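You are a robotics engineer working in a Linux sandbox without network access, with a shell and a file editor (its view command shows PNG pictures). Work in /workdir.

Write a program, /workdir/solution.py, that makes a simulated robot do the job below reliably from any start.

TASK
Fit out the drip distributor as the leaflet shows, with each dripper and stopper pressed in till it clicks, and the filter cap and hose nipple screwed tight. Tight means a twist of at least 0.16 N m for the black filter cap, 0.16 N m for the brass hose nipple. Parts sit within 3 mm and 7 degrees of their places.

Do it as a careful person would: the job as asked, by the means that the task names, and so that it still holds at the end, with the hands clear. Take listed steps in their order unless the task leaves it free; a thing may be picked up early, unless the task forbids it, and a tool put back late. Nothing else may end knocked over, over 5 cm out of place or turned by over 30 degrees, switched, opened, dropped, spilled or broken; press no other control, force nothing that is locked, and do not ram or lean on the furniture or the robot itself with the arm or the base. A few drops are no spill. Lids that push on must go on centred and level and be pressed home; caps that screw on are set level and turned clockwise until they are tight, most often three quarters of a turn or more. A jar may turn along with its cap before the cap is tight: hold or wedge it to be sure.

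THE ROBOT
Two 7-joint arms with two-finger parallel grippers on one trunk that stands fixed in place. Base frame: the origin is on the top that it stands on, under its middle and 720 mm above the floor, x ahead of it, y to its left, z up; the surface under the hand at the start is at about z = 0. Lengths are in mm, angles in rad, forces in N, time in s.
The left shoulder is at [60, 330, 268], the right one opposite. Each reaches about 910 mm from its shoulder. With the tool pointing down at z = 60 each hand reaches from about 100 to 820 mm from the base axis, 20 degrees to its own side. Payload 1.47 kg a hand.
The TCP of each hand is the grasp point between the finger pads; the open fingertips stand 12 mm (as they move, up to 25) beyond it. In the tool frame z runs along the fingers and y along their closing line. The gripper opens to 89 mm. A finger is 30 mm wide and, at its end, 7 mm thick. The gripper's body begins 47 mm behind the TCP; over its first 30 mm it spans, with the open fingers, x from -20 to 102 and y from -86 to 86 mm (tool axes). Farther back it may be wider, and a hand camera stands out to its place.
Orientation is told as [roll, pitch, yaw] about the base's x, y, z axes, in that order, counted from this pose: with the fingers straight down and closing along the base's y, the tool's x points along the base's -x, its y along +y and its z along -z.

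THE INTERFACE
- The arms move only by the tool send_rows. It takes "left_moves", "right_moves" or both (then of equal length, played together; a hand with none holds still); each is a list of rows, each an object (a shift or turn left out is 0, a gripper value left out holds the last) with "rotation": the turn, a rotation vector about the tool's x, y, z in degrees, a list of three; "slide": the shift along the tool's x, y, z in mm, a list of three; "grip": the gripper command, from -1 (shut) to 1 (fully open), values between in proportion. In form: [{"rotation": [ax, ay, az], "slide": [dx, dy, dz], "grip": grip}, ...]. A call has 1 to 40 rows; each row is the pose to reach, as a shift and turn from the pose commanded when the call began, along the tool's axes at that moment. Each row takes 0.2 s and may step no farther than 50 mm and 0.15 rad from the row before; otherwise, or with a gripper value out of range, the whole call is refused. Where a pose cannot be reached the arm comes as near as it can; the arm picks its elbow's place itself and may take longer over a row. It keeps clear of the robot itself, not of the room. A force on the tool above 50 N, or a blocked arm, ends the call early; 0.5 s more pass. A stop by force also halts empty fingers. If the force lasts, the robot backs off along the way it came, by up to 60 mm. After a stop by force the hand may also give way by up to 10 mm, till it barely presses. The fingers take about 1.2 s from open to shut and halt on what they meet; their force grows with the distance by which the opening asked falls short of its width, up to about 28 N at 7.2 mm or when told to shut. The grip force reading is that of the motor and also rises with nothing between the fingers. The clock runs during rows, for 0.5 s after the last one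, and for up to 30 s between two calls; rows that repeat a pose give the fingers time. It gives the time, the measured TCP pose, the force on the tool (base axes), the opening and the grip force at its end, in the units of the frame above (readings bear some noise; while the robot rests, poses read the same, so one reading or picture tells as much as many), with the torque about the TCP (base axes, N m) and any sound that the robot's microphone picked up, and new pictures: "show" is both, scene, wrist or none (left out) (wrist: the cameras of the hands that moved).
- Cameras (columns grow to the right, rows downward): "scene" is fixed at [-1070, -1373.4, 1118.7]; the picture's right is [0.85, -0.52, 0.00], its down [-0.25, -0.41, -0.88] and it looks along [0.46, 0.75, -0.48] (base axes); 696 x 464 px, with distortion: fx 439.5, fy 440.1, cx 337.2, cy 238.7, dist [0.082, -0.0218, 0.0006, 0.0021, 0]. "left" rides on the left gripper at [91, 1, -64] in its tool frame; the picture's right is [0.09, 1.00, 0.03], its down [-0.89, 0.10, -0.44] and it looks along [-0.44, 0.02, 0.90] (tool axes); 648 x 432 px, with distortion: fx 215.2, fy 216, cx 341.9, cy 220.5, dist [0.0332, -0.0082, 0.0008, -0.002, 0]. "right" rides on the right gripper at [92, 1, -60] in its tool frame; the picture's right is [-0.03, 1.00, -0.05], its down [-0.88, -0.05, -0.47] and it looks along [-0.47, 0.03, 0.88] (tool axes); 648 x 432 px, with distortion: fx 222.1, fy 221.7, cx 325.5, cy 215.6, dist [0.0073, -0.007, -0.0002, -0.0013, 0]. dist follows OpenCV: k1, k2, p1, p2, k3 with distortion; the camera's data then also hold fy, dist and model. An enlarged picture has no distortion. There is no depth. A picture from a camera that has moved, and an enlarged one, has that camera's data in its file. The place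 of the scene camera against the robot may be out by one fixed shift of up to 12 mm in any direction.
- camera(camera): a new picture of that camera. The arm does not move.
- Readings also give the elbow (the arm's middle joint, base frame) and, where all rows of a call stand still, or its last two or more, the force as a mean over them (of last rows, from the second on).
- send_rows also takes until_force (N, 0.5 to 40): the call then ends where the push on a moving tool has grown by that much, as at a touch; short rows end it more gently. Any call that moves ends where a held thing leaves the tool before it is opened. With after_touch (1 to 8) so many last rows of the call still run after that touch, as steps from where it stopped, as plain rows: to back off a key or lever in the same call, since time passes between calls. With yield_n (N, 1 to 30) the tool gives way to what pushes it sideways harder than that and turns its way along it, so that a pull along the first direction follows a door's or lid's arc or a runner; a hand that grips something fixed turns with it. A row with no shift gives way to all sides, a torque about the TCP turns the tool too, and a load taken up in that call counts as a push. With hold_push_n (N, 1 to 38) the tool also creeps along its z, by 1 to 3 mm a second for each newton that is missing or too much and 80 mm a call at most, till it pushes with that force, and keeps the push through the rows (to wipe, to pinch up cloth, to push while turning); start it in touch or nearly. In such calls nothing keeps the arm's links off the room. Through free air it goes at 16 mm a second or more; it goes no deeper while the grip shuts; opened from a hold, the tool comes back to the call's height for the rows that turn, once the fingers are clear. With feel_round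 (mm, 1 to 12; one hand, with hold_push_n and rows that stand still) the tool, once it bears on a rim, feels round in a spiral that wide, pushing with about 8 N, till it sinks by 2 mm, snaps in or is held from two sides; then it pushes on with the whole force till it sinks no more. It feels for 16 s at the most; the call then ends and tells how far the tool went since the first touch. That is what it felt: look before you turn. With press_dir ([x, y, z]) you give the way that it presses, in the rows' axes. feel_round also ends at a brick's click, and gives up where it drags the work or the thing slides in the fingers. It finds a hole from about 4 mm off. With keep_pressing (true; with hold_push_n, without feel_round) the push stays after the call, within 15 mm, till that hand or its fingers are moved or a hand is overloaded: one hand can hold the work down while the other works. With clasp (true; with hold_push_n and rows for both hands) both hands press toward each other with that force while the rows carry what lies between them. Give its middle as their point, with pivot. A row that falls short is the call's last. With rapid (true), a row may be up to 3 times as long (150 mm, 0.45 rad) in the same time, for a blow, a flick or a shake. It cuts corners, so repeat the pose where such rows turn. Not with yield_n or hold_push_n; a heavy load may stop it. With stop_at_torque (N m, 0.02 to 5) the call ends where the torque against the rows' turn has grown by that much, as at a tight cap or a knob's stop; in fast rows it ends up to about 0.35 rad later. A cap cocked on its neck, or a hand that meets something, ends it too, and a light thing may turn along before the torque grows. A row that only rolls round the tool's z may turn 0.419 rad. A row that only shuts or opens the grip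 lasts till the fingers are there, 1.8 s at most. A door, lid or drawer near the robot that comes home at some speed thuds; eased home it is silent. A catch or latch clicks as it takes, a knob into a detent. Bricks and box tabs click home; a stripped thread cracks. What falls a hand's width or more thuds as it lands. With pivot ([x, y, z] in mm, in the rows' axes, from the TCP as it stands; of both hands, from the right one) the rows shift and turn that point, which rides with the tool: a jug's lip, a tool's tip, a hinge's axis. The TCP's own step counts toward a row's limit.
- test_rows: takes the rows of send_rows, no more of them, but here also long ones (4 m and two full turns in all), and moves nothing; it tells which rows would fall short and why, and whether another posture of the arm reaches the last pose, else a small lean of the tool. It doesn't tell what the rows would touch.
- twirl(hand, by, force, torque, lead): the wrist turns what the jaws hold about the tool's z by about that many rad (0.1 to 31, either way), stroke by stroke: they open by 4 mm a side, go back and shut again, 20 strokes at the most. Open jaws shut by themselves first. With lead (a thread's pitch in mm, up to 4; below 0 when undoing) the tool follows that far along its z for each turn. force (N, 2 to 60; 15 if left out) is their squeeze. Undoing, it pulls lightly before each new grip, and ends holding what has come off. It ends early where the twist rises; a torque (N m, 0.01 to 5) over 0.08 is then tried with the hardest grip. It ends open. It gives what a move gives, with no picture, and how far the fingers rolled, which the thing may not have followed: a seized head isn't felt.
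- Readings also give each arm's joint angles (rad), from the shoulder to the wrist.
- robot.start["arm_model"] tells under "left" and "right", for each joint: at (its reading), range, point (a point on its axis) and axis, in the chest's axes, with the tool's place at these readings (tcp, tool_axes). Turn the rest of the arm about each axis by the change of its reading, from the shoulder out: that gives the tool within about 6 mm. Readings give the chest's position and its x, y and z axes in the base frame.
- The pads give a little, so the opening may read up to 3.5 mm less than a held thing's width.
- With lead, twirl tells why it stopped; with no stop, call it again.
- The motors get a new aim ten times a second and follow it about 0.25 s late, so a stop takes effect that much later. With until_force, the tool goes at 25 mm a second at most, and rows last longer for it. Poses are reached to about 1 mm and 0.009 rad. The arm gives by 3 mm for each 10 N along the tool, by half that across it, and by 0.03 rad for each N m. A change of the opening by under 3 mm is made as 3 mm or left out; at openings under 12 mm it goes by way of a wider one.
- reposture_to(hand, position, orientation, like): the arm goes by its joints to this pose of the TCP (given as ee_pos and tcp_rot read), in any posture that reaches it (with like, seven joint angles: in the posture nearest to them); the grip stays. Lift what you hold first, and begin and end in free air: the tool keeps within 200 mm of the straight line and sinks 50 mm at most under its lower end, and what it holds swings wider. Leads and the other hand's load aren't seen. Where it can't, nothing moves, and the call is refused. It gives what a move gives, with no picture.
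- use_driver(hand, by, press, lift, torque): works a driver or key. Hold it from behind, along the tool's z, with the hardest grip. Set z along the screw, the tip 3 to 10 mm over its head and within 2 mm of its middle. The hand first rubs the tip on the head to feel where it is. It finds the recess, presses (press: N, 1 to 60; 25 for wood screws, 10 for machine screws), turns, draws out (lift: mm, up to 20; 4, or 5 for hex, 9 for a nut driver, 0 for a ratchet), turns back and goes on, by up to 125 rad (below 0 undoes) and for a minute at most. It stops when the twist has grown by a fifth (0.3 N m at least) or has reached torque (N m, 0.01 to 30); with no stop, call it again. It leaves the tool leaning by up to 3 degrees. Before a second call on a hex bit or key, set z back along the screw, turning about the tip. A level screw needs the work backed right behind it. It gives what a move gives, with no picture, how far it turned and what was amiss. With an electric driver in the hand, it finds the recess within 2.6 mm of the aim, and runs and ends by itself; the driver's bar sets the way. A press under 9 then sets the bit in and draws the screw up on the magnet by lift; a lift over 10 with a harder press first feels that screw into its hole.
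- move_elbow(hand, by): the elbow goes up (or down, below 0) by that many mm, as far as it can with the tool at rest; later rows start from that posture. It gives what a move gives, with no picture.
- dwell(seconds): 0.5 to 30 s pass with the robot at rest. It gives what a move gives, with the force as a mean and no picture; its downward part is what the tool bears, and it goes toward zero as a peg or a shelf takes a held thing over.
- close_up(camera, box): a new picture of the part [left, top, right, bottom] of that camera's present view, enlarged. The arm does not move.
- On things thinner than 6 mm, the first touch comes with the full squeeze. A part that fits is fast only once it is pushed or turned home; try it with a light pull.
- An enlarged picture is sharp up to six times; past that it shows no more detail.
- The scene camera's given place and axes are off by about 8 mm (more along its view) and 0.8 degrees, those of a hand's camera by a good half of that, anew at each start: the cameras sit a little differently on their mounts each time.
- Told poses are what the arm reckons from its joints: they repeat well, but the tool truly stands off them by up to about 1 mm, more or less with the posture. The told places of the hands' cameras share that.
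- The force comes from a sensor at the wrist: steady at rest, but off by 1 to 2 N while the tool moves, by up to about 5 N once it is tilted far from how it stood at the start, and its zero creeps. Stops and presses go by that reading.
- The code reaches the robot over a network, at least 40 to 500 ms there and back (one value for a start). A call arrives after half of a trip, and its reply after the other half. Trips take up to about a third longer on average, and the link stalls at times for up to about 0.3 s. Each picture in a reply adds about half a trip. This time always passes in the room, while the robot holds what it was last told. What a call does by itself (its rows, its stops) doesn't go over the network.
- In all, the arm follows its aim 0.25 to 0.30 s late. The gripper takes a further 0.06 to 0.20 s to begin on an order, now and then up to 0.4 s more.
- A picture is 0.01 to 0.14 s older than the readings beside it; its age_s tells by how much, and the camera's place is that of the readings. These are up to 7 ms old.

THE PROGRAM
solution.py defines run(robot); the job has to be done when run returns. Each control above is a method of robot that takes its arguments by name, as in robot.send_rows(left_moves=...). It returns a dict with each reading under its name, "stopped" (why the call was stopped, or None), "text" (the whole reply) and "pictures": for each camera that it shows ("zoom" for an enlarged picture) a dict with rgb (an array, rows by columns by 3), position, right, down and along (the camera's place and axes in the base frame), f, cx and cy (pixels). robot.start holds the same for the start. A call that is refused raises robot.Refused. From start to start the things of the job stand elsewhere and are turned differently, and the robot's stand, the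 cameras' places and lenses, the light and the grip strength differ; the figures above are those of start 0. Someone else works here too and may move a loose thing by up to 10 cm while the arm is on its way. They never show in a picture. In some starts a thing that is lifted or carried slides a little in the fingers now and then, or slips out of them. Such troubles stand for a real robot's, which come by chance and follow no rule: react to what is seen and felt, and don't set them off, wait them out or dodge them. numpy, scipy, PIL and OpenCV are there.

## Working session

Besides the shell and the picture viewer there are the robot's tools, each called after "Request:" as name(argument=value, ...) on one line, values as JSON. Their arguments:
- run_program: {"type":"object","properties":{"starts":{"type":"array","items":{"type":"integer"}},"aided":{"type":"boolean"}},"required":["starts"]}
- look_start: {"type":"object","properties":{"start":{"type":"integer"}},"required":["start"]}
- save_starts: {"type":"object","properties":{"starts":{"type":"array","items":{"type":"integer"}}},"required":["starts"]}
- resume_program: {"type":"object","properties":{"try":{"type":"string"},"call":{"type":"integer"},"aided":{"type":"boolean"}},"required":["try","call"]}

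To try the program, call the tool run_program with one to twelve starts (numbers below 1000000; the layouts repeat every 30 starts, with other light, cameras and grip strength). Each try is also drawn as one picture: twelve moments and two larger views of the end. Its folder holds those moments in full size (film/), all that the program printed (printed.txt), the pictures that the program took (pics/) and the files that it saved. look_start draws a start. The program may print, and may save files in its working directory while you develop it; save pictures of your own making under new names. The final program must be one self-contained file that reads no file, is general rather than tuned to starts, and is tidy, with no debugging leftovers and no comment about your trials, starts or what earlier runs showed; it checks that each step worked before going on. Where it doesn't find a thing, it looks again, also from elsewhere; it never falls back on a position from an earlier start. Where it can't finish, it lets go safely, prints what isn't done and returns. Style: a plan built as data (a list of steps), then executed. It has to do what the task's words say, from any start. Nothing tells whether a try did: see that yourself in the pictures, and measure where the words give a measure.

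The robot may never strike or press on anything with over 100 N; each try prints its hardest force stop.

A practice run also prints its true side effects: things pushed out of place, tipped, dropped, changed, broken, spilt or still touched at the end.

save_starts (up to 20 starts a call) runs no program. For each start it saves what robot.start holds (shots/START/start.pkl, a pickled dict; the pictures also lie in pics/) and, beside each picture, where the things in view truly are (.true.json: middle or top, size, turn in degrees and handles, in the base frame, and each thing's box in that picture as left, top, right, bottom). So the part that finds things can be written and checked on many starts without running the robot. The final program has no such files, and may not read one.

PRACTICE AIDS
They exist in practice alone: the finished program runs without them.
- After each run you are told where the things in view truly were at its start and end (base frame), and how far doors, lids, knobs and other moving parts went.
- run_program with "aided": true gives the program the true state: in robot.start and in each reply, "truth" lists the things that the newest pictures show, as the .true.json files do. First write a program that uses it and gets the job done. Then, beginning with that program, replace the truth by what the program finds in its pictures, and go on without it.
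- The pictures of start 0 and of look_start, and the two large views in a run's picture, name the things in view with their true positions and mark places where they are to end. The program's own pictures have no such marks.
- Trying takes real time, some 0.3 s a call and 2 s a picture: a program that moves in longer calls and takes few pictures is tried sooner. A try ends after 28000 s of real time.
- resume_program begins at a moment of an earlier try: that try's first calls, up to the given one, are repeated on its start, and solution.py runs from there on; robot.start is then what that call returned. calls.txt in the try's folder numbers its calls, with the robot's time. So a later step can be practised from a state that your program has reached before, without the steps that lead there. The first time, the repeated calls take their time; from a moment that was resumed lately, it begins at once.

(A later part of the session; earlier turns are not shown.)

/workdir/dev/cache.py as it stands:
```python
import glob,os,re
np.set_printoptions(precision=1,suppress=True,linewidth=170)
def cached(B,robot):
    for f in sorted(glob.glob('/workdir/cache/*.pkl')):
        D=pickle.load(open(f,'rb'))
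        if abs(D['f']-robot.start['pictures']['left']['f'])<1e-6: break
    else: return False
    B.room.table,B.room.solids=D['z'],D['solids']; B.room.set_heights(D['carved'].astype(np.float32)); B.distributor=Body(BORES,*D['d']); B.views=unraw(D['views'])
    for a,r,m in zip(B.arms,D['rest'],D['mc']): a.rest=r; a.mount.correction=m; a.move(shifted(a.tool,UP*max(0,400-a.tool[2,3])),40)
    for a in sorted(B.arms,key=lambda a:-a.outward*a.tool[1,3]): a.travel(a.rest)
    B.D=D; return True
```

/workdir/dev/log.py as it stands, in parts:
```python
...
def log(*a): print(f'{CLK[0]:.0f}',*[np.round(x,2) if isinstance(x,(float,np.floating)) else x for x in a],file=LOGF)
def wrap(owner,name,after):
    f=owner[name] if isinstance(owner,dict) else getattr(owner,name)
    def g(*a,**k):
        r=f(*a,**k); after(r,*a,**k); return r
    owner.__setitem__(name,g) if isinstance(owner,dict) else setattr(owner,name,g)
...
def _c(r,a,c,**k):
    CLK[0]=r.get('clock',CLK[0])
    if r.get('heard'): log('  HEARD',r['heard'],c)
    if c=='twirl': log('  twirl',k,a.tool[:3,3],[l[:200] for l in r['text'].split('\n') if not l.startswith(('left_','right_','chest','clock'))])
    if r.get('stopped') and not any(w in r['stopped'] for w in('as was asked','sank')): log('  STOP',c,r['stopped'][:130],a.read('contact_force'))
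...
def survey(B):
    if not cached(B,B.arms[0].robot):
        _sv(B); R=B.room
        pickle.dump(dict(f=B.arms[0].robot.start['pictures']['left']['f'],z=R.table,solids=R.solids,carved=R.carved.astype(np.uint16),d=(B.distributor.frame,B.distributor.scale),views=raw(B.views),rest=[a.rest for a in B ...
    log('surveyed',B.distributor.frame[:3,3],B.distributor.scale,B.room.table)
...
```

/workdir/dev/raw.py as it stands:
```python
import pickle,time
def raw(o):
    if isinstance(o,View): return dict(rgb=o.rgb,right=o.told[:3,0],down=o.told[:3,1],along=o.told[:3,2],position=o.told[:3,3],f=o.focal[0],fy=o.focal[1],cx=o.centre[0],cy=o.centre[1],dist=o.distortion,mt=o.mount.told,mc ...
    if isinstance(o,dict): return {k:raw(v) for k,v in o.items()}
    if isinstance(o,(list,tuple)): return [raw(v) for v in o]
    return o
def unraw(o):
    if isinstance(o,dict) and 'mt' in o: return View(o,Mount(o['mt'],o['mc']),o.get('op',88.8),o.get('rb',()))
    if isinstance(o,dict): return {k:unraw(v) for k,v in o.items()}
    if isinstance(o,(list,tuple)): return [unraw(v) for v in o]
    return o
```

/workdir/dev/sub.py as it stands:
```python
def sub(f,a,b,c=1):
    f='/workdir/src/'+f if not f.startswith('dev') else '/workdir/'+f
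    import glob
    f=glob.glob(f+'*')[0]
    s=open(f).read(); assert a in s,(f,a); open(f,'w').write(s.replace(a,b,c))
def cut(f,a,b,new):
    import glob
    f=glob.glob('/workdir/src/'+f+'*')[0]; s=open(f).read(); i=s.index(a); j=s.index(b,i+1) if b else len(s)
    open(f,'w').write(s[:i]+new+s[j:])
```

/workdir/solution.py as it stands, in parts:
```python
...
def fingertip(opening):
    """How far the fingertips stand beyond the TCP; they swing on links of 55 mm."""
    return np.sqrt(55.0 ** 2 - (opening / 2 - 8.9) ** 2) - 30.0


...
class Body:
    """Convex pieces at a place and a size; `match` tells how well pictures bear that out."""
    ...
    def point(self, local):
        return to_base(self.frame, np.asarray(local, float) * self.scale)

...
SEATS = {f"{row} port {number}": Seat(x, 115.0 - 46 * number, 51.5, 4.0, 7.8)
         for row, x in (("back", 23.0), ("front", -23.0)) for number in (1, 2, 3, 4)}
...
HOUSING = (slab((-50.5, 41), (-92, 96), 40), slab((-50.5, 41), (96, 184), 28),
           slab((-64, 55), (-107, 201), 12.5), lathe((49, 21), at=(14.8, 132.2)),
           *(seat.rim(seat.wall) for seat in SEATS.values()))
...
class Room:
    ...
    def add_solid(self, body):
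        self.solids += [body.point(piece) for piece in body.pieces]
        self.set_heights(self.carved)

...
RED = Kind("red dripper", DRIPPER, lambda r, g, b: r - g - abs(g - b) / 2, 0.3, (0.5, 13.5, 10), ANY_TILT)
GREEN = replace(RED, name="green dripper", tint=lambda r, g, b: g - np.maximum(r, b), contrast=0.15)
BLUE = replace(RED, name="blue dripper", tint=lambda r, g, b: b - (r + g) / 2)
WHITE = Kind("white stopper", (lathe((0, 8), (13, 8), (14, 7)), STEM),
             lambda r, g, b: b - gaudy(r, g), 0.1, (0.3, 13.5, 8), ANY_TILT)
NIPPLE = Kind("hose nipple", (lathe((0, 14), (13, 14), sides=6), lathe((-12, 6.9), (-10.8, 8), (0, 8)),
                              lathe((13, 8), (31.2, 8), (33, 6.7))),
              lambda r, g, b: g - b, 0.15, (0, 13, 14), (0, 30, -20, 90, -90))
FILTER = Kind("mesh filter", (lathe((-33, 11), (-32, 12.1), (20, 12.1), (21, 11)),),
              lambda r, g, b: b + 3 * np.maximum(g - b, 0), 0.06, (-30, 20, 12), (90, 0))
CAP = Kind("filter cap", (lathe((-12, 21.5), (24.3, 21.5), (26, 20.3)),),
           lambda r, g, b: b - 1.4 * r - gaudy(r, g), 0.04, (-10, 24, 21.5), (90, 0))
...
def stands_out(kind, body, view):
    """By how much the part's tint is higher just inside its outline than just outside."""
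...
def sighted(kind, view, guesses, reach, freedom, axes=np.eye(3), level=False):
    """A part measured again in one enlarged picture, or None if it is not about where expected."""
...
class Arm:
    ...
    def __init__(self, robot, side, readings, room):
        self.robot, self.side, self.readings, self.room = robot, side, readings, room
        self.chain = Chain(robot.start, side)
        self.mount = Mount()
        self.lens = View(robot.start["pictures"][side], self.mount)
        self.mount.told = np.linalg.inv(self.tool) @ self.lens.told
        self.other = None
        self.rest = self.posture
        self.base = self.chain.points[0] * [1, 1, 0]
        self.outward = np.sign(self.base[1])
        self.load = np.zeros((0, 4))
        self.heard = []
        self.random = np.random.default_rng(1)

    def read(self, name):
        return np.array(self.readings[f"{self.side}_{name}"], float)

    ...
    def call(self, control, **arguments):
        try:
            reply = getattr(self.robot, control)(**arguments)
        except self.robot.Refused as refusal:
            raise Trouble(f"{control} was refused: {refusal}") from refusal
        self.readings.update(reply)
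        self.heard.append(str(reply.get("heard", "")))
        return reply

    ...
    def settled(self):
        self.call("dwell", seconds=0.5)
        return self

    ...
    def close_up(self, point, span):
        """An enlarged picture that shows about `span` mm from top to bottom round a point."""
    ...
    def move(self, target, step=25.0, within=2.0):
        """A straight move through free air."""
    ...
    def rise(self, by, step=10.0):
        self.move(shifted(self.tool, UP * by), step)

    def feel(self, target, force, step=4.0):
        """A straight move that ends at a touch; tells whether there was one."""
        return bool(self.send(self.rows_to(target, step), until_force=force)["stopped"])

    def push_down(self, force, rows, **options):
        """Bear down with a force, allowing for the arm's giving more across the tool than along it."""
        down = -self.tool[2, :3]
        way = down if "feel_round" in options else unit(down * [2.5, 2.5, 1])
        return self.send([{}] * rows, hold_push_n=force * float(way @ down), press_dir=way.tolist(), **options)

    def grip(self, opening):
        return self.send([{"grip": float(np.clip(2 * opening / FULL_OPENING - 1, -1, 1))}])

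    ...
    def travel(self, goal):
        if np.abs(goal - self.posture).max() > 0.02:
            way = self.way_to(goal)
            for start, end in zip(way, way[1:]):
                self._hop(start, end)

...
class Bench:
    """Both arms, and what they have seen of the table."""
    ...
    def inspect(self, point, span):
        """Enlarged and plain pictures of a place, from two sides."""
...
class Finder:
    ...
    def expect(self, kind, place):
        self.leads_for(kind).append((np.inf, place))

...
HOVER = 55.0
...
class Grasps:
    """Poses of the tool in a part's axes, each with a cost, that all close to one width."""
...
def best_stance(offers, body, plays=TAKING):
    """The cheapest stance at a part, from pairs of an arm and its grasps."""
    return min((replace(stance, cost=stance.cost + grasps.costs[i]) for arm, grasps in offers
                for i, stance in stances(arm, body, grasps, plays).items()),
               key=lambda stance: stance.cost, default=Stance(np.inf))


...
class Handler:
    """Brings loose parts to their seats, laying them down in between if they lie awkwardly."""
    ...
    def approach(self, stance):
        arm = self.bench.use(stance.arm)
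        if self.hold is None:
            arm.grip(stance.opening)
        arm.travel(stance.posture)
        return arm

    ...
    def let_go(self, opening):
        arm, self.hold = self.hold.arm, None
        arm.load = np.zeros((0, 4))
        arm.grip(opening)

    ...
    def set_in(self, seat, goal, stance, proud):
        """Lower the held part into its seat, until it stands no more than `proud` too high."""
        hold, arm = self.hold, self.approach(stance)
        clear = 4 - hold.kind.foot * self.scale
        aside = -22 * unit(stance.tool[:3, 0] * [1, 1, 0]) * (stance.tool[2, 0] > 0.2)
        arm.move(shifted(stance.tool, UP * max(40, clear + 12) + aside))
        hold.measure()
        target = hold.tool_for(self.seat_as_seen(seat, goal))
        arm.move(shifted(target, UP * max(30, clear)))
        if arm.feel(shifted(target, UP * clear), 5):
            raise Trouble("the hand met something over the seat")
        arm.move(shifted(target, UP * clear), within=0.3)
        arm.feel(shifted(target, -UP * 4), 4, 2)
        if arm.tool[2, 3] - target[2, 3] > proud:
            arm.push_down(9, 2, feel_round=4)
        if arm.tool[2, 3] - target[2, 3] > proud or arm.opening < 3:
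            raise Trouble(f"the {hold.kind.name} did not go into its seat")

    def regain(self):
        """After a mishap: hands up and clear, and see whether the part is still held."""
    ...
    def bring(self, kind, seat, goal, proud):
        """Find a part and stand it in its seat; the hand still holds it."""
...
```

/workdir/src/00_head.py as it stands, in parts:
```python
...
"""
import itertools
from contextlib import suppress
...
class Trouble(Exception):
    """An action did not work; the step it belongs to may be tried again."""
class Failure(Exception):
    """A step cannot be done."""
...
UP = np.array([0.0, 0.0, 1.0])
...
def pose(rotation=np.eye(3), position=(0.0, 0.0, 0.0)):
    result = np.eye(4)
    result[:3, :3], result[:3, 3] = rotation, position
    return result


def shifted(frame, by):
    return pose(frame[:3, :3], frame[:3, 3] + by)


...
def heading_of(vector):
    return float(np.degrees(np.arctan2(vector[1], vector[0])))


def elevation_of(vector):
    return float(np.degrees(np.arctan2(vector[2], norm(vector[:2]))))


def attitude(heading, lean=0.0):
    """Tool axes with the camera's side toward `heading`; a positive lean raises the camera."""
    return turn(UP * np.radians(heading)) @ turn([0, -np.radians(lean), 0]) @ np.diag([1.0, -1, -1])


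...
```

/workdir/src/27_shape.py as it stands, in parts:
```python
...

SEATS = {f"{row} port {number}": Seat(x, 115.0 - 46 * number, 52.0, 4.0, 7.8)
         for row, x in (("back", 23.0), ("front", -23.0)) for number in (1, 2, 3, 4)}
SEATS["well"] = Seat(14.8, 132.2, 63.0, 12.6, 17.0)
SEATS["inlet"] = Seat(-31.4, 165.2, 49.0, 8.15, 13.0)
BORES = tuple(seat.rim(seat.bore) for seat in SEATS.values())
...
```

```bash
cd /workdir && python - <<'E'
exec(open('dev/sub.py').read())
sub('27','52.0, 4.0, 7.8','51.6, 4.0, 7.8'); sub('27','14.8, 132.2, 63.0','15.2, 132.0, 62.6'); sub('27','-31.4, 165.2, 49.0','-30.7, 164.9, 48.6'); sub('27','at=(14.8, 132.2)','at=(15.2, 132.0)')
sub('50','''        self.heard = []
''','''        self.heard = ""
''')
sub('50','self.heard.append(str(reply.get("heard", "")))','self.heard += str(reply.get("heard", ""))')
sub('80','''        arm.feel(shifted(target, -UP * 4), 4, 2)''','''        arm.heard = ""
        arm.feel(shifted(target, -UP * 4), 4, 2)''')
E
cat > src/90_fitter.py <<'E'
# ---------------------------------------------------------------- the steps

TIGHTENING = 0.3   # N m to screw with
TIGHT = 0.2        # N m that must at least have been felt; the task asks for 0.16
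THREAD_LEADS = {NIPPLE.name: 1.8, CAP.name: 3.2}


class Fitter:
    """Carries out the steps of the plan, and checks each."""

    def __init__(self, bench):
        self.bench, self.handler = bench, Handler(bench)
        self.scale = bench.distributor.scale

    def goal(self, kind, seat):
        return Body(kind.pieces, pose(position=self.bench.distributor.point([seat.x, seat.y, seat.top])), self.scale)

    def release(self):
        """Ease off, open the fingers a little and lift them clear."""
        arm = self.handler.hold.arm
        arm.settled()
        self.handler.let_go(arm.opening + 8)
        arm.rise(HOVER)
        return arm

    def over(self, goal, width, tips_at, leans):
        """Bring an empty hand over a seated part; gives it and the pose with its tips that high."""
        tools = [pose(attitude(0, lean), UP * tips_at * self.scale - attitude(0, lean)[:, 2] * fingertip(width))
                 for lean in leans]
        grasps = Grasps(width, np.array(tools), np.abs(leans) / 10)
        stance = best_stance([(arm, grasps) for arm in self.bench.arms], goal, ((12 if width else 0, 0.0),))
        if stance.arm is None:
            raise Trouble("neither hand gets over the seat")
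        arm = self.handler.approach(stance)
        arm.move(shifted(stance.tool, UP * (36 if width else 15)))
        return arm, stance.tool

    def height_by_touch(self, kind, goal):
        """Touch the part's top with shut fingers; gives the arm, and how much too high the top is."""
        arm, tool = self.over(goal, 0, kind.head, (0, -12, 12, -24, 24))
        arm.heard = ""
        arm.feel(shifted(tool, -UP * 9), 3, 1.5)
        return arm, arm.tool[2, 3] - tool[2, 3]

    def is_home(self, kind, goal):
        arm, proud = self.height_by_touch(kind, goal)
        arm.rise(HOVER)
        return abs(proud) < 3

    def is_seen(self, kind, goal, arm):
        def shown(view):
            seen = sighted(kind, view, goal, (1, 1, 1, 1, 1, 1, 0), 3)
            return seen is not None and stands_out(kind, seen, view) > kind.contrast / 2

        return shown(arm.close_up(goal.middle, 70)) or any(map(shown, self.bench.inspect(goal.middle, 80)[0]))

    @staticmethod
    def clicks(arm, forces):
        """Bear down with growing force until a click has been heard."""
        for force in forces:
            if "snap" in arm.heard or "click" in arm.heard:
                break
            arm.push_down(force, 8)
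        return "snap" in arm.heard or "click" in arm.heard

    def press_in(self, kind, seat, goal):
        self.handler.bring(kind, seat, goal, proud=5.5)
        clicked = self.clicks(self.handler.hold.arm, (14, 22))
        arm = self.release()
        if not self.is_seen(kind, goal, arm):
            raise Trouble(f"the {kind.name} is not in its port")
        for _ in range(2):
            if not clicked:
                arm, _ = self.height_by_touch(kind, goal)
                clicked = self.clicks(arm, (26, 32, 38, 38))
                arm.rise(HOVER)
        if not clicked:
            raise Failure(f"the {kind.name} stands in its port but did not click")

    def drop_in(self, kind, seat, goal):
        self.handler.bring(kind, seat, goal, proud=12)
        self.release()
        if not self.is_home(kind, goal):
            raise Trouble(f"the {kind.name} is not in its well")

    def tighten(self, kind, goal):
        """Turn a part that stands on its thread; tells whether it became tight."""
        _, top, radius = kind.waist
        arm, tool = self.over(goal, 2 * radius * self.scale, max(top - 16, 8), (0,))
        arm.feel(tool, 5)
        tight = False
        for _ in range(5):
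            reply = arm.call("twirl", hand=arm.side, by=12.0, force=20, torque=TIGHTENING,
                             lead=THREAD_LEADS[kind.name] * self.scale)
            stopped = reply["stopped"] or ""
            twists = [float(twist) for twist in re.findall(r"([\d.]+) N m", stopped)]
            tight = "torque asked for" in stopped or max(twists, default=0) >= TIGHT
            if tight:
                break
        arm.grip(2 * radius * self.scale + 12)
        arm.rise(HOVER)
        return tight

    def screw_on(self, kind, seat, goal):
        self.handler.bring(kind, seat, goal, proud=(3.5 * THREAD_LEADS[kind.name] + 3) * self.scale)
        self.release()
        if not self.tighten(kind, goal):
            raise Trouble(f"the {kind.name} did not become tight")
        if not self.is_home(kind, goal):
            raise Failure(f"the {kind.name} is tight but stands too high")

    def carry_out(self, step):
        seat = SEATS[step.seat]
        goal = self.goal(step.part, seat)
        try:
            for tries_left in (2, 1, 0):
                try:
                    return step.action(self, step.part, seat, goal)
                except Trouble:
                    self.handler.regain()
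                    self.handler.finder.expect(step.part, goal.middle)
                    if not tries_left:
                        raise
        finally:
            room = self.bench.room
            room.fitted = np.vstack([room.fitted, [*goal.point(UP * 7), step.part.waist[2]]])
            room.add_solid(goal)


@dataclass(frozen=True)
class Step:
    action: object
    part: Kind
    seat: str

    def __str__(self):
        return f"{self.part.name} at the {self.seat}"


# The leaflet's steps in its order; the ports are counted from the filter's end.
PLAN = [
    Step(Fitter.screw_on, NIPPLE, "inlet"),
    Step(Fitter.drop_in, FILTER, "well"),
    Step(Fitter.screw_on, CAP, "well"),
    Step(Fitter.press_in, RED, "back port 1"),
    Step(Fitter.press_in, RED, "front port 3"),
    Step(Fitter.press_in, RED, "back port 4"),
    Step(Fitter.press_in, BLUE, "front port 1"),
    Step(Fitter.press_in, BLUE, "front port 4"),
    Step(Fitter.press_in, GREEN, "back port 2"),
    Step(Fitter.press_in, WHITE, "front port 2"),
    Step(Fitter.press_in, WHITE, "back port 3"),
]


def run(robot):
    bench, undone = Bench(robot), list(PLAN)
    try:
        bench.survey()
        fitter = Fitter(bench)
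        for step in PLAN:
            fitter.carry_out(step)
            undone.pop(0)
    except (Trouble, Failure) as reason:
        print(f"Stopped: {reason}. Not done: {', '.join(map(str, undone))}.")
    else:
        print("The drip distributor is fitted out.")
    for arm in bench.arms:
        with suppress(Trouble):
            arm.travel(arm.rest)
E
sed -i 's/^import itertools/import itertools\nimport re/' src/00_head.py
cat >> dev/log.py <<'E'
_co=Fitter.carry_out
def co(F,s): log('STEP',s); return _co(F,s)
Fitter.carry_out=co
wrap(Fitter,'height_by_touch',lambda r,*a:log('  height',r[1]))
wrap(Handler,'let_go',lambda r,h,o:None)
_run=run
def run(robot):
    _run(robot); import resource; log('END',resource.getrusage(0).ru_maxrss//1024,'MB',time.process_time())
E
sed -i "s/log('  twirl',k,a.tool\[:3,3\],/log('  twirl',a.tool[:3,3],round(heading_of(a.tool[:3,0])),/" dev/log.py
cat >> dev/log.py <<'E'
wrap(Fitter,'over',lambda r,*a:log('  over',r[0].side,round(heading_of(r[1][:3,0])),round(elevation_of(r[1][:3,0]))))
E
cat > dev/mk.sh <<'E'
cd /workdir; cat src/*.py dev/raw.py dev/cache.py dev/log.py $@ > solution.py; python -m py_compile solution.py
for f in runs/*/cache.pkl; do [ -e $f ] && n=${f#*_start} && mv $f cache/${n%/*}.pkl; done; true
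E
sh dev/mk.sh
```

```text
(no output)
```

Request:
run_program(starts=[42,34,39], aided=true)

```text
start 42: the program ran to its end; ended at 1301 s after 744 calls; force stops 0; side effects: none; picture: runs/020_start42/film.png
truly, at the start (base frame, mm): mesh filter middle [155.0, -253.0, 23.0], turned 106.0 degrees; red dripper middle [155.0, -486.0, 5.0], turned 84.0 degrees; green dripper middle [64.0, -583.0, 5.0], turned -136.0 degrees; white stopper middle [149.0, -701.0, 3.0], turned -128.0 degrees; red dripper middle [353.0, -631.0, 5.0], turned -41.0 degrees; blue dripper middle [432.0, -682.0, 5.0], turned 158.0 degrees; white stopper middle [107.0, -497.0, 3.0], turned 167.0 degrees; red dripper middle [215.0, -627.0, 5.0], turned 5.0 degrees; blue dripper middle [132.0, -554.0, 5.0], turned -5.0 degrees; black filter cap middle [351.0, -214.0, 15.0], turned -81.0 degrees; brass hose nipple middle [96.0, -112.0, 7.0], turned 40.0 degrees; drip distributor leaflet middle [576.0, -233.0, 124.0], turned -102.0 degrees; steel hoop middle [420.0, 62.0, 2.0], turned -104.0 degrees; brass spreader middle [247.0, -700.0, 4.0], turned -95.0 degrees; pressing plate middle [217.0, 83.0, 42.0], turned -85.0 degrees; red yoke middle [301.0, 183.0, 2.0], turned -3.0 degrees
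truly, at the end (base frame, mm): red dripper middle [258.0, -389.0, 57.0], turned -150.0 degrees; green dripper middle [303.0, -335.0, 57.0], turned 39.0 degrees; white stopper middle [254.0, -340.0, 53.0], turned 12.0 degrees; red dripper middle [312.0, -434.0, 57.0], turned -121.0 degrees; blue dripper middle [250.0, -290.0, 57.0], turned 19.0 degrees; white stopper middle [308.0, -385.0, 53.0], turned -97.0 degrees; red dripper middle [299.0, -286.0, 57.0], turned -29.0 degrees; blue dripper middle [262.0, -439.0, 57.0], turned -160.0 degrees; black filter cap middle [285.0, -219.0, 69.0], turned -44.0 degrees; brass hose nipple middle [232.0, -188.0, 57.0], turned 20.0 degrees; berry press pan middle [233.0, 347.0, 85.0], turned -85.0 degrees
The drip distributor is fitted out.

start 34: the program ran to its end; ended at 268 s after 200 calls; force stops 2, the hardest at 50 N; side effects: none; picture: runs/020_start34/film.png
truly, at the start (base frame, mm): mesh filter middle [453.0, 586.0, 18.0], turned 29.0 degrees; red dripper middle [169.0, 31.0, 2.0], turned -144.0 degrees; green dripper middle [391.0, 113.0, 2.0], turned -96.0 degrees; white stopper middle [395.0, 178.0, 0.0], turned -114.0 degrees; red dripper middle [53.0, 117.0, 2.0], turned 95.0 degrees; blue dripper middle [265.0, 14.0, 2.0], turned -134.0 degrees; white stopper middle [314.0, 51.0, 0.0], turned 24.0 degrees; blue dripper middle [10.0, 190.0, 2.0], turned -104.0 degrees; black filter cap middle [403.0, 450.0, 10.0], turned 56.0 degrees; brass hose nipple middle [359.0, 373.0, 4.0], turned -10.0 degrees; pump piston leaflet middle [495.0, -132.0, 119.0], turned -92.0 degrees; red valve disc middle [324.0, -18.0, -3.0], turned -79.0 degrees; drip distributor leaflet middle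 [599.0, 310.0, 119.0], turned -86.0 degrees; black piston nut middle [337.0, -167.0, -1.0], turned -68.0 degrees; brass spreader middle [155.0, -37.0, 2.0], turned -48.0 degrees; steel hoop middle [418.0, 691.0, -1.0], turned -131.0 degrees
truly, at the end (base frame, mm): mesh filter middle [453.0, 586.0, 18.0], turned 29.0 degrees; red dripper middle [169.0, 31.0, 2.0], turned -144.0 degrees; green dripper middle [391.0, 113.0, 2.0], turned -96.0 degrees; white stopper middle [395.0, 178.0, 0.0], turned -114.0 degrees; red dripper middle [53.0, 117.0, 2.0], turned 95.0 degrees; blue dripper middle [265.0, 14.0, 2.0], turned -134.0 degrees; white stopper middle [314.0, 51.0, 0.0], turned 24.0 degrees; red dripper middle [120.0, 142.0, 1.0], turned 65.0 degrees; blue dripper middle [10.0, 190.0, 2.0], turned -104.0 degrees; black filter cap middle [403.0, 450.0, 10.0], turned 56.0 degrees; brass hose nipple middle [221.0, 463.0, 58.0], turned -83.0 degrees; wire guard middle [460.0, -473.0, 43.0], turned 178.0 degrees; short wall middle [461.0, -445.0, 43.0], turned 178.0 degrees
Stopped: neither hand gets over the seat. Not done: hose nipple at the inlet, mesh filter at the well, filter cap at the well, red dripper at the back port 1, red dripper at the front port 3, red dripper at the back port 4, blue dripper at the front port 1, blue dripper at the front port 4, green dripper at the back port 2, white stopper at the front port 2, white stopper at the back port 3.

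start 39: the program ran to its end; ended at 1116 s after 713 calls; force stops 0; side effects: dh blue is still touched; picture: runs/020_start39/film.png
truly, at the start (base frame, mm): mesh filter middle [177.0, 66.0, 21.0], turned -47.0 degrees; red dripper middle [-21.0, -481.0, 5.0], turned 89.0 degrees; green dripper middle [338.0, -587.0, 5.0], turned -132.0 degrees; white stopper middle [242.0, -608.0, 3.0], turned -14.0 degrees; red dripper middle [215.0, -518.0, 17.0], turned -138.0 degrees; blue dripper middle [87.0, -484.0, 5.0], turned -120.0 degrees; white stopper middle [345.0, -521.0, 3.0], turned -135.0 degrees; red dripper middle [74.0, -431.0, 5.0], turned -91.0 degrees; blue dripper middle [56.0, -564.0, 5.0], turned 103.0 degrees; black filter cap middle [328.0, -113.0, 13.0], turned 18.0 degrees; brass hose nipple middle [308.0, -205.0, 7.0], turned 149.0 degrees; drip distributor leaflet middle [592.0, -254.0, 126.0], turned -78.0 degrees; steel hoop middle [391.0, 95.0, 3.0], turned -143.0 degrees; brass spreader middle [113.0, -643.0, 5.0], turned -106.0 degrees; black piston nut middle [240.0, -737.0, 3.0], turned -126.0 degrees; split leather middle [165.0, -908.0, 1.0], turned -38.0 degrees
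truly, at the end (base frame, mm): red dripper middle [204.0, -327.0, 50.0], turned -30.0 degrees; green dripper middle [338.0, -587.0, 5.0], turned -132.0 degrees; white stopper middle [242.0, -608.0, 3.0], turned -14.0 degrees; red dripper middle [246.0, -371.0, 50.0], turned -77.0 degrees; blue dripper middle [-56.0, -649.0, 422.0], turned 72.0 degrees; white stopper middle [345.0, -521.0, 3.0], turned -135.0 degrees; red dripper middle [250.0, -241.0, 50.0], turned 31.0 degrees; blue dripper middle [56.0, -564.0, 5.0], turned 103.0 degrees; black filter cap middle [244.0, -181.0, 60.0], turned -151.0 degrees; brass hose nipple middle [201.0, -149.0, 50.0], turned -113.0 degrees; berry press pan middle [259.0, 398.0, 90.0], turned -92.0 degrees
Stopped: the blue dripper could not be brought to its seat. Not done: blue dripper at the front port 1, blue dripper at the front port 4, green dripper at the back port 2, white stopper at the front port 2, white stopper at the back port 3.
```

```bash
cd /workdir; wc -l src/*.py; ls runs | tail -8; tail -60 runs/020_start34/log.txt | cut -c1-260
```

```text
   87 src/00_head.py
  148 src/10_kin.py
   80 src/20_cam.py
  172 src/25_fit.py
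  214 src/27_shape.py
  106 src/30_map.py
   75 src/35_room.py
  144 src/40_parts.py
  254 src/50_arm.py
  120 src/60_survey.py
   56 src/65_find.py
  134 src/70_grasp.py
  205 src/80_handle.py
  170 src/90_fitter.py
 1965 total
016_start55
017_start55
018_start36
018_start46
019_start46
020_start34
020_start39
020_start42
10 surveyed [246.5 302.1  -8.7] 0.98 -8.36
10 STEP hose nipple at the inlet
26 identify hose nipple [362.  378.    7.5] [361.  377.4   3.5] h-100 e0 m0.96 #1
26  choose left 4.73 direct phi-37 skew0 play16
37   hover [-0.3 -0.3 -0. ] [0.  0.  0.2] m0.95 s0.50 #2
44   took -0.23
44   hand [-0.2  0.9  0.7] [-0.3 -0.2  0.2] m0.87 s0.47 #3
47 TROUBLE reposture_to was refused: it found no way there; nothing moved
49 TROUBLE reposture_to was refused: it found no way there; nothing moved
57   hand [ 0.6 -0.9 -0.4] [ 0. -0. -0.] m0.92 s0.41 #4
57   seat [-0.6 -1.2 -0.1] #5
64   touch 4 [-0.   0.2 12.5]
68 TROUBLE neither hand gets over the seat
84 identify hose nipple [221.4 464.5  45.3] [222.  463.8  54.1] h174 e-88 m0.90 #6
84  choose left 6.14 rough phi-105 skew0 play16
98   hover None #7
98 TROUBLE the hose nipple is no longer where it was
108 identify hose nipple [222.  463.8  54.1] [220.4 463.4  53.6] h-6 e89 m0.92 #8
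108  choose left 3.16 direct phi30 skew-0 play16
117   hover None #9
117 TROUBLE the hose nipple is no longer where it was
126 identify hose nipple [220.4 463.4  53.6] [220.3 463.4  53.4] h-10 e89 m0.93 #10
126  choose left 3.17 direct phi-30 skew0 play16
139   hover [-0.3 -0.2  0.2] [ 0. -0. -0.] m0.80 s0.62 #11
146   STOP send_rows stopped in row 3 (left hand): the force on the tool passed its limit at 50 N (the readings are from after the stop); the commanded [ 0.6 -0.2 -1.4]
146 TROUBLE the left hand fell short: stopped in row 3 (left hand): the force on the tool passed its limit at 50 N (the readings are from after the stop); the com
147   STOP send_rows stopped in row 5 (left hand): the held thing left the tool; the commanded pose is now the measured one [ 0.2 -0.1 -0.2]
147 TROUBLE the left hand fell short: stopped in row 5 (left hand): the held thing left the tool; the commanded pose is now the measured one
158 identify hose nipple [220.3 463.4  53.4] [220.7 464.   53.9] h-6 e89 m0.95 #12
158  choose left 3.13 direct phi-30 skew-0 play16
168   hover [ 0.1 -0.5  0. ] [-0.  0.  0.] m0.79 s0.71 #13
174   STOP send_rows stopped in row 4 (left hand): the force on the tool passed its limit at 50 N (the readings are from after the stop); the commanded [-0.7 -0.8 -0.8]
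174 TROUBLE the left hand fell short: stopped in row 4 (left hand): the force on the tool passed its limit at 50 N (the readings are from after the stop); the com
175   STOP send_rows stopped in row 3 (left hand): the held thing left the tool; the commanded pose is now the measured one [-0.1 -0.1 -0.3]
175 TROUBLE the left hand fell short: stopped in row 3 (left hand): the held thing left the tool; the commanded pose is now the measured one
185 identify hose nipple [220.7 464.   53.9] [220.6 464.2  54. ] h-1 e89 m0.94 #14
185  choose left 3.17 direct phi-30 skew0 play16
196   hover [ 0.6 -0.7 -0.1] [ 0. -0. -0.] m0.77 s0.74 #15
202   took -1.43
202   hand [ 0.9  0.  -0.6] [ 0.1  4.3 -0. ] m0.74 s0.01 #16
206   hand [1.9 0.1 5.8] [ 0.3 -5.3 -0.2] m0.77 s0.43 #17
206   seat [-0.6 -0.9  0.2] #18
213   touch 4 [-0.8  0.2 12.4]
217 TROUBLE neither hand gets over the seat
232 identify hose nipple [221.4 464.5  45.3] [220.5 464.2  54.1] h-19 e89 m0.94 #19
232  choose left 3.25 direct phi-30 skew-0 play16
243   hover [ 0.7 -0.6 -0. ] [ 0. -0. -0.] m0.75 s0.69 #20
249   took -1.83
249   hand [-0.2  0.3  1.9] [ 0.4  0.  -0.2] m0.77 s0.32 #21
252   hand [-0.  -0.1  0.3] [ 0.   0.7 -0. ] m0.67 s0.34 #22
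252   seat [-0.7 -1.3  0. ] #23
259   touch 4 [-0.6 -1.2 12.8]
264 TROUBLE neither hand gets over the seat
268 END 249 MB 43.15
```

```bash
cd /workdir; cat src/80_handle.py src/90_fitter.py
```

```text
# ---------------------------------------------------------------- taking and placing parts

FITTING_LEANS = (-45, -37, -30, -15, 0, 15, 30, 40, 50, 57, 65, 75)
TURNING_LEANS = range(-120, 151, 15)
SKEWS = (18, 35, 55, 72, 88)


@dataclass
class Hold:
    """A part in a hand; `part` is given in the tool's axes."""
    arm: Arm
    kind: Kind
    part: Body
    width: float
    tilt: float

    @property
    def body(self):
        return replace(self.part, frame=self.arm.tool @ self.part.frame)

    @property
    def offers(self):
        return [(self.arm, Grasps(self.width, np.linalg.inv(self.part.frame)[None], np.zeros(1)))]

    @property
    def square(self):
        return abs(self.part.axis[1]) < 0.15

    def measure(self):
        """See how the part sits between the fingers now."""
        tool, body = self.arm.tool, self.body
        pitched = [body.changed(np.array([0, 0, 0, *(tool[:3, 1] * pitch), 0])) for pitch in range(-21, 22, 6)]
        view = self.arm.close_up(body.middle, 30 + self.kind.head - self.kind.foot)
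        seen = sighted(self.kind, view, body, (1, 0.5, 1, 0.4, 3, 0.4, 0), 9, pitched)
        if seen and abs(to_local(tool, seen.middle)[1]) < 2:
            self.part = replace(seen, frame=np.linalg.inv(tool) @ seen.frame)

    def tool_for(self, goal):
        """The tool pose, turned least from the present one, that stands the part at a goal."""
        rotation = turn(np.cross(self.body.axis, UP)) @ self.arm.tool[:3, :3]
        return pose(rotation, goal.frame[:3, 3] - rotation @ self.part.frame[:3, 3])


class Handler:
    """Brings loose parts to their seats, laying them down in between if they lie awkwardly."""

    def __init__(self, bench):
        self.bench, self.room, self.finder = bench, bench.room, Finder(bench)
        self.scale, self.hold = bench.distributor.scale, None

    def choose(self, kind, part, offers, detour):
        """The stance for taking a part: fit for its seat, unless a detour is much the cheaper."""
        best = best_stance(offers, part)
        for skew in (0, *SKEWS):
            if best.cost > detour + (5.5 if skew else 2.5):
                grasps = (skew_grasps(kind, self.scale, skew) if skew
                          else side_grasps(kind, self.scale, TURNING_LEANS))
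                other = best_stance([(arm, grasps) for arm in self.bench.arms], part)
                if other.cost + detour < best.cost:
                    best = replace(other, cost=other.cost + detour, direct=False)
        if best.arm is None:
            raise Trouble(f"neither hand gets at the {kind.name}")
        return best

    def approach(self, stance):
        arm = self.bench.use(stance.arm)
        if self.hold is None:
            arm.grip(stance.opening)
        arm.travel(stance.posture)
        return arm

    def take(self, kind, part, stance):
        arm = self.approach(stance)
        self.room.missed.append(stance.tool)
        arm.move(shifted(stance.tool, UP * 45))
        seen = sighted(kind, arm.close_up(part.middle, 45 + kind.head - kind.foot), part,
                       (2, 2, 0.1, 0, 0, 4, 0), 8, level=True)
        if seen is None or norm(seen.middle - part.middle) > 7:
            raise Trouble(f"the {kind.name} is no longer where it was")
        target = seen.frame @ np.linalg.inv(part.frame) @ stance.tool
        arm.move(shifted(target, UP * 34))
        if arm.feel(target, 5):
            if arm.tool[2, 3] - target[2, 3] > 2.5:
                raise Trouble(f"the fingers met something on their way to the {kind.name}")
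            arm.rise(0.5)
        arm.grip(0)
        arm.rise(HOVER)
        if arm.opening < 3:
            raise Trouble(f"the fingers missed the {kind.name}")
        held = replace(seen, frame=np.linalg.inv(target) @ seen.frame)
        self.hold = Hold(arm, kind, held, stance.width, elevation_of(seen.axis))
        arm.load = np.array([[*held.point(UP * z), kind.waist[2]] for z in (kind.foot + 6, kind.head - 6)])
        self.room.missed.pop()
        self.room.mark(part, present=False)

    def let_go(self, opening):
        arm, self.hold = self.hold.arm, None
        arm.load = np.zeros((0, 4))
        arm.grip(opening)

    def clear_spots(self, *near):
        """Free places on the table, well apart, the handiest first."""
        room, grid = self.room, self.room.grid[::6, ::6] + UP * self.room.table
        free = distance_to((room.margined > 5) | room.stands, MAP_STEP)[::6, ::6]
        cost = (sum(norm(grid - point) for point in near) / 150 + np.maximum(0, 60 - free) / 8
                + sum(np.maximum(0, 220 - norm(grid - arm.base)) for arm in self.bench.arms) / 25)
        cost[(free < 24) | (np.abs(grid[..., 0] - 290) > 200)] = np.inf
        while np.isfinite(cost.min()):
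            spot = grid.reshape(-1, 3)[cost.argmin()]
            yield cost.min(), spot.astype(float)
            cost[norm(grid - spot) < 70] = np.inf

    def lay_down(self, offers):
        """Put the held part on a free place, turned so that it can be taken for its seat."""
        hold, best, place = self.hold, Stance(np.inf), None
        for tilt in (hold.kind.tilts[0], hold.tilt):
            spots = self.clear_spots(hold.body.middle, self.bench.distributor.frame[:3, 3])
            for price, spot in itertools.islice(spots, 9):
                for heading in range(0, 360, 360 if tilt == 90 else 45):
                    if price / 2 + 4.8 < best.cost:
                        body = resting(hold.kind.placed(spot, direction(heading, tilt), self.scale), spot[2])
                        stance = best_stance(hold.offers, body, LEAVING)
                        cost = price / 2 + stance.cost
                        if cost + 3.5 < best.cost:
                            cost += min(20, best_stance(offers, body).cost)
                            if cost < best.cost:
                                best, place = replace(stance, cost=cost), body
            if place:
                break
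        else:
            raise Trouble(f"there is no place to lay the {hold.kind.name} down")
        arm = self.approach(best)
        arm.move(shifted(best.tool, UP * 22))
        arm.feel(shifted(best.tool, -UP * 4), 3, 2.5)
        self.let_go(arm.opening + 9)
        self.room.mark(place, present=True)
        self.finder.expect(hold.kind, place.middle)
        arm.rise(HOVER)

    def seat_as_seen(self, seat, goal):
        """The goal, moved to where the carrying hand's camera sees the seat's bore."""
        bore = replace(self.bench.distributor, pieces=(seat.rim(seat.bore),))
        view = self.hold.arm.close_up(bore.middle, 40 + 2 * seat.wall)
        hidden = hand_mask(view, view.opening).astype(np.uint8)
        fill_hull(hidden, view.project(self.hold.body.vertices))
        seen = refine(bore, [(view, -blurred(brightness(view), 1.0), hidden > 0)], (1, 1, 0.7, 0, 0, 0, 0))
        change = seen.middle - bore.middle
        return goal.moved_to(goal.middle + change * (seen.match > 0.5 and norm(change) < 3.5))

    def set_in(self, seat, goal, stance, proud):
        """Lower the held part into its seat, until it stands no more than `proud` too high."""
        hold, arm = self.hold, self.approach(stance)
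        clear = 4 - hold.kind.foot * self.scale
        aside = -22 * unit(stance.tool[:3, 0] * [1, 1, 0]) * (stance.tool[2, 0] > 0.2)
        arm.move(shifted(stance.tool, UP * max(40, clear + 12) + aside))
        hold.measure()
        target = hold.tool_for(self.seat_as_seen(seat, goal))
        arm.move(shifted(target, UP * max(30, clear)))
        if arm.feel(shifted(target, UP * clear), 5):
            raise Trouble("the hand met something over the seat")
        arm.move(shifted(target, UP * clear), within=0.3)
        arm.heard = ""
        arm.feel(shifted(target, -UP * 4), 4, 2)
        if arm.tool[2, 3] - target[2, 3] > proud:
            arm.push_down(9, 2, feel_round=4)
        if arm.tool[2, 3] - target[2, 3] > proud or arm.opening < 3:
            raise Trouble(f"the {hold.kind.name} did not go into its seat")

    def regain(self):
        """After a mishap: hands up and clear, and see whether the part is still held."""
        for arm in self.bench.arms:
            if arm.tool[2, 3] < self.room.table + 125:
                with suppress(Trouble):
                    arm.rise(min(HOVER, self.room.table + 125 - arm.tool[2, 3]))
        if self.hold and self.hold.arm.settled().opening < 3:
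            self.finder.expect(self.hold.kind, resting(self.hold.body, self.room.table).middle)
            self.let_go(FULL_OPENING)

    def bring(self, kind, seat, goal, proud):
        """Find a part and stand it in its seat; the hand still holds it."""
        offers = list(offers_for(self.bench.arms, goal, side_grasps(kind, self.scale, FITTING_LEANS)))
        detour, tries = 3.0, 0
        for _ in range(14):
            part = None
            try:
                if self.hold is None:
                    part = self.finder.find(kind)
                    stance = self.choose(kind, part, offers, detour)
                    self.take(kind, part, stance)
                    as_planned = 0.83 < self.hold.arm.opening / stance.width < 1.1
                    part, tries = None, 2 if stance.direct and as_planned else 0
                    if self.hold.square and as_planned:
                        self.hold.measure()
                stance, tries = best_stance(self.hold.offers if tries > 0 else [], goal, LEAVING), tries - 1
                if stance.arm:
                    return self.set_in(seat, goal, stance, proud)
                self.lay_down(offers)
                detour *= 1.6
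            except Trouble:
                if part:
                    self.finder.expect(kind, part.middle)
                self.regain()
        raise Failure(f"the {kind.name} could not be brought to its seat")


# ---------------------------------------------------------------- the steps

TIGHTENING = 0.3   # N m to screw with
TIGHT = 0.2        # N m that must at least have been felt; the task asks for 0.16
THREAD_LEADS = {NIPPLE.name: 1.8, CAP.name: 3.2}


class Fitter:
    """Carries out the steps of the plan, and checks each."""

    def __init__(self, bench):
        self.bench, self.handler = bench, Handler(bench)
        self.scale = bench.distributor.scale

    def goal(self, kind, seat):
        return Body(kind.pieces, pose(position=self.bench.distributor.point([seat.x, seat.y, seat.top])), self.scale)

    def release(self):
        """Ease off, open the fingers a little and lift them clear."""
        arm = self.handler.hold.arm
        arm.settled()
        self.handler.let_go(arm.opening + 8)
        arm.rise(HOVER)
        return arm

    def over(self, goal, width, tips_at, leans):
        """Bring an empty hand over a seated part; gives it and the pose with its tips that high."""
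        tools = [pose(attitude(0, lean), UP * tips_at * self.scale - attitude(0, lean)[:, 2] * fingertip(width))
                 for lean in leans]
        grasps = Grasps(width, np.array(tools), np.abs(leans) / 10)
        stance = best_stance([(arm, grasps) for arm in self.bench.arms], goal, ((12 if width else 0, 0.0),))
        if stance.arm is None:
            raise Trouble("neither hand gets over the seat")
        arm = self.handler.approach(stance)
        arm.move(shifted(stance.tool, UP * (36 if width else 15)))
        return arm, stance.tool

    def height_by_touch(self, kind, goal):
        """Touch the part's top with shut fingers; gives the arm, and how much too high the top is."""
        arm, tool = self.over(goal, 0, kind.head, (0, -12, 12, -24, 24))
        arm.heard = ""
        arm.feel(shifted(tool, -UP * 9), 3, 1.5)
        return arm, arm.tool[2, 3] - tool[2, 3]

    def is_home(self, kind, goal):
        arm, proud = self.height_by_touch(kind, goal)
        arm.rise(HOVER)
        return abs(proud) < 3

    def is_seen(self, kind, goal, arm):
        def shown(view):
            seen = sighted(kind, view, goal, (1, 1, 1, 1, 1, 1, 0), 3)
            return seen is not None and stands_out(kind, seen, view) > kind.contrast / 2

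        return shown(arm.close_up(goal.middle, 70)) or any(map(shown, self.bench.inspect(goal.middle, 80)[0]))

    @staticmethod
    def clicks(arm, forces):
        """Bear down with growing force until a click has been heard."""
        for force in forces:
            if "snap" in arm.heard or "click" in arm.heard:
                break
            arm.push_down(force, 8)
        return "snap" in arm.heard or "click" in arm.heard

    def press_in(self, kind, seat, goal):
        self.handler.bring(kind, seat, goal, proud=5.5)
        clicked = self.clicks(self.handler.hold.arm, (14, 22))
        arm = self.release()
        if not self.is_seen(kind, goal, arm):
            raise Trouble(f"the {kind.name} is not in its port")
        for _ in range(2):
            if not clicked:
                arm, _ = self.height_by_touch(kind, goal)
                clicked = self.clicks(arm, (26, 32, 38, 38))
                arm.rise(HOVER)
        if not clicked:
            raise Failure(f"the {kind.name} stands in its port but did not click")

    def drop_in(self, kind, seat, goal):
        self.handler.bring(kind, seat, goal, proud=12)
        self.release()
        if not self.is_home(kind, goal):
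            raise Trouble(f"the {kind.name} is not in its well")

    def tighten(self, kind, goal):
        """Turn a part that stands on its thread; tells whether it became tight."""
        _, top, radius = kind.waist
        arm, tool = self.over(goal, 2 * radius * self.scale, max(top - 16, 8), (0,))
        arm.feel(tool, 5)
        tight = False
        for _ in range(5):
            reply = arm.call("twirl", hand=arm.side, by=12.0, force=20, torque=TIGHTENING,
                             lead=THREAD_LEADS[kind.name] * self.scale)
            stopped = reply["stopped"] or ""
            twists = [float(twist) for twist in re.findall(r"([\d.]+) N m", stopped)]
            tight = "torque asked for" in stopped or max(twists, default=0) >= TIGHT
            if tight:
                break
        arm.grip(2 * radius * self.scale + 12)
        arm.rise(HOVER)
        return tight

    def screw_on(self, kind, seat, goal):
        self.handler.bring(kind, seat, goal, proud=(3.5 * THREAD_LEADS[kind.name] + 3) * self.scale)
        self.release()
        if not self.tighten(kind, goal):
            raise Trouble(f"the {kind.name} did not become tight")
        if not self.is_home(kind, goal):
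            raise Failure(f"the {kind.name} is tight but stands too high")

    def carry_out(self, step):
        seat = SEATS[step.seat]
        goal = self.goal(step.part, seat)
        try:
            for tries_left in (2, 1, 0):
                try:
                    return step.action(self, step.part, seat, goal)
                except Trouble:
                    self.handler.regain()
                    self.handler.finder.expect(step.part, goal.middle)
                    if not tries_left:
                        raise
        finally:
            room = self.bench.room
            room.fitted = np.vstack([room.fitted, [*goal.point(UP * 7), step.part.waist[2]]])
            room.add_solid(goal)


@dataclass(frozen=True)
class Step:
    action: object
    part: Kind
    seat: str

    def __str__(self):
        return f"{self.part.name} at the {self.seat}"


# The leaflet's steps in its order; the ports are counted from the filter's end.
PLAN = [
    Step(Fitter.screw_on, NIPPLE, "inlet"),
    Step(Fitter.drop_in, FILTER, "well"),
    Step(Fitter.screw_on, CAP, "well"),
    Step(Fitter.press_in, RED, "back port 1"),
    Step(Fitter.press_in, RED, "front port 3"),
    Step(Fitter.press_in, RED, "back port 4"),
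    Step(Fitter.press_in, BLUE, "front port 1"),
    Step(Fitter.press_in, BLUE, "front port 4"),
    Step(Fitter.press_in, GREEN, "back port 2"),
    Step(Fitter.press_in, WHITE, "front port 2"),
    Step(Fitter.press_in, WHITE, "back port 3"),
]


def run(robot):
    bench, undone = Bench(robot), list(PLAN)
    try:
        bench.survey()
        fitter = Fitter(bench)
        for step in PLAN:
            fitter.carry_out(step)
            undone.pop(0)
    except (Trouble, Failure) as reason:
        print(f"Stopped: {reason}. Not done: {', '.join(map(str, undone))}.")
    else:
        print("The drip distributor is fitted out.")
    for arm in bench.arms:
        with suppress(Trouble):
            arm.travel(arm.rest)
```

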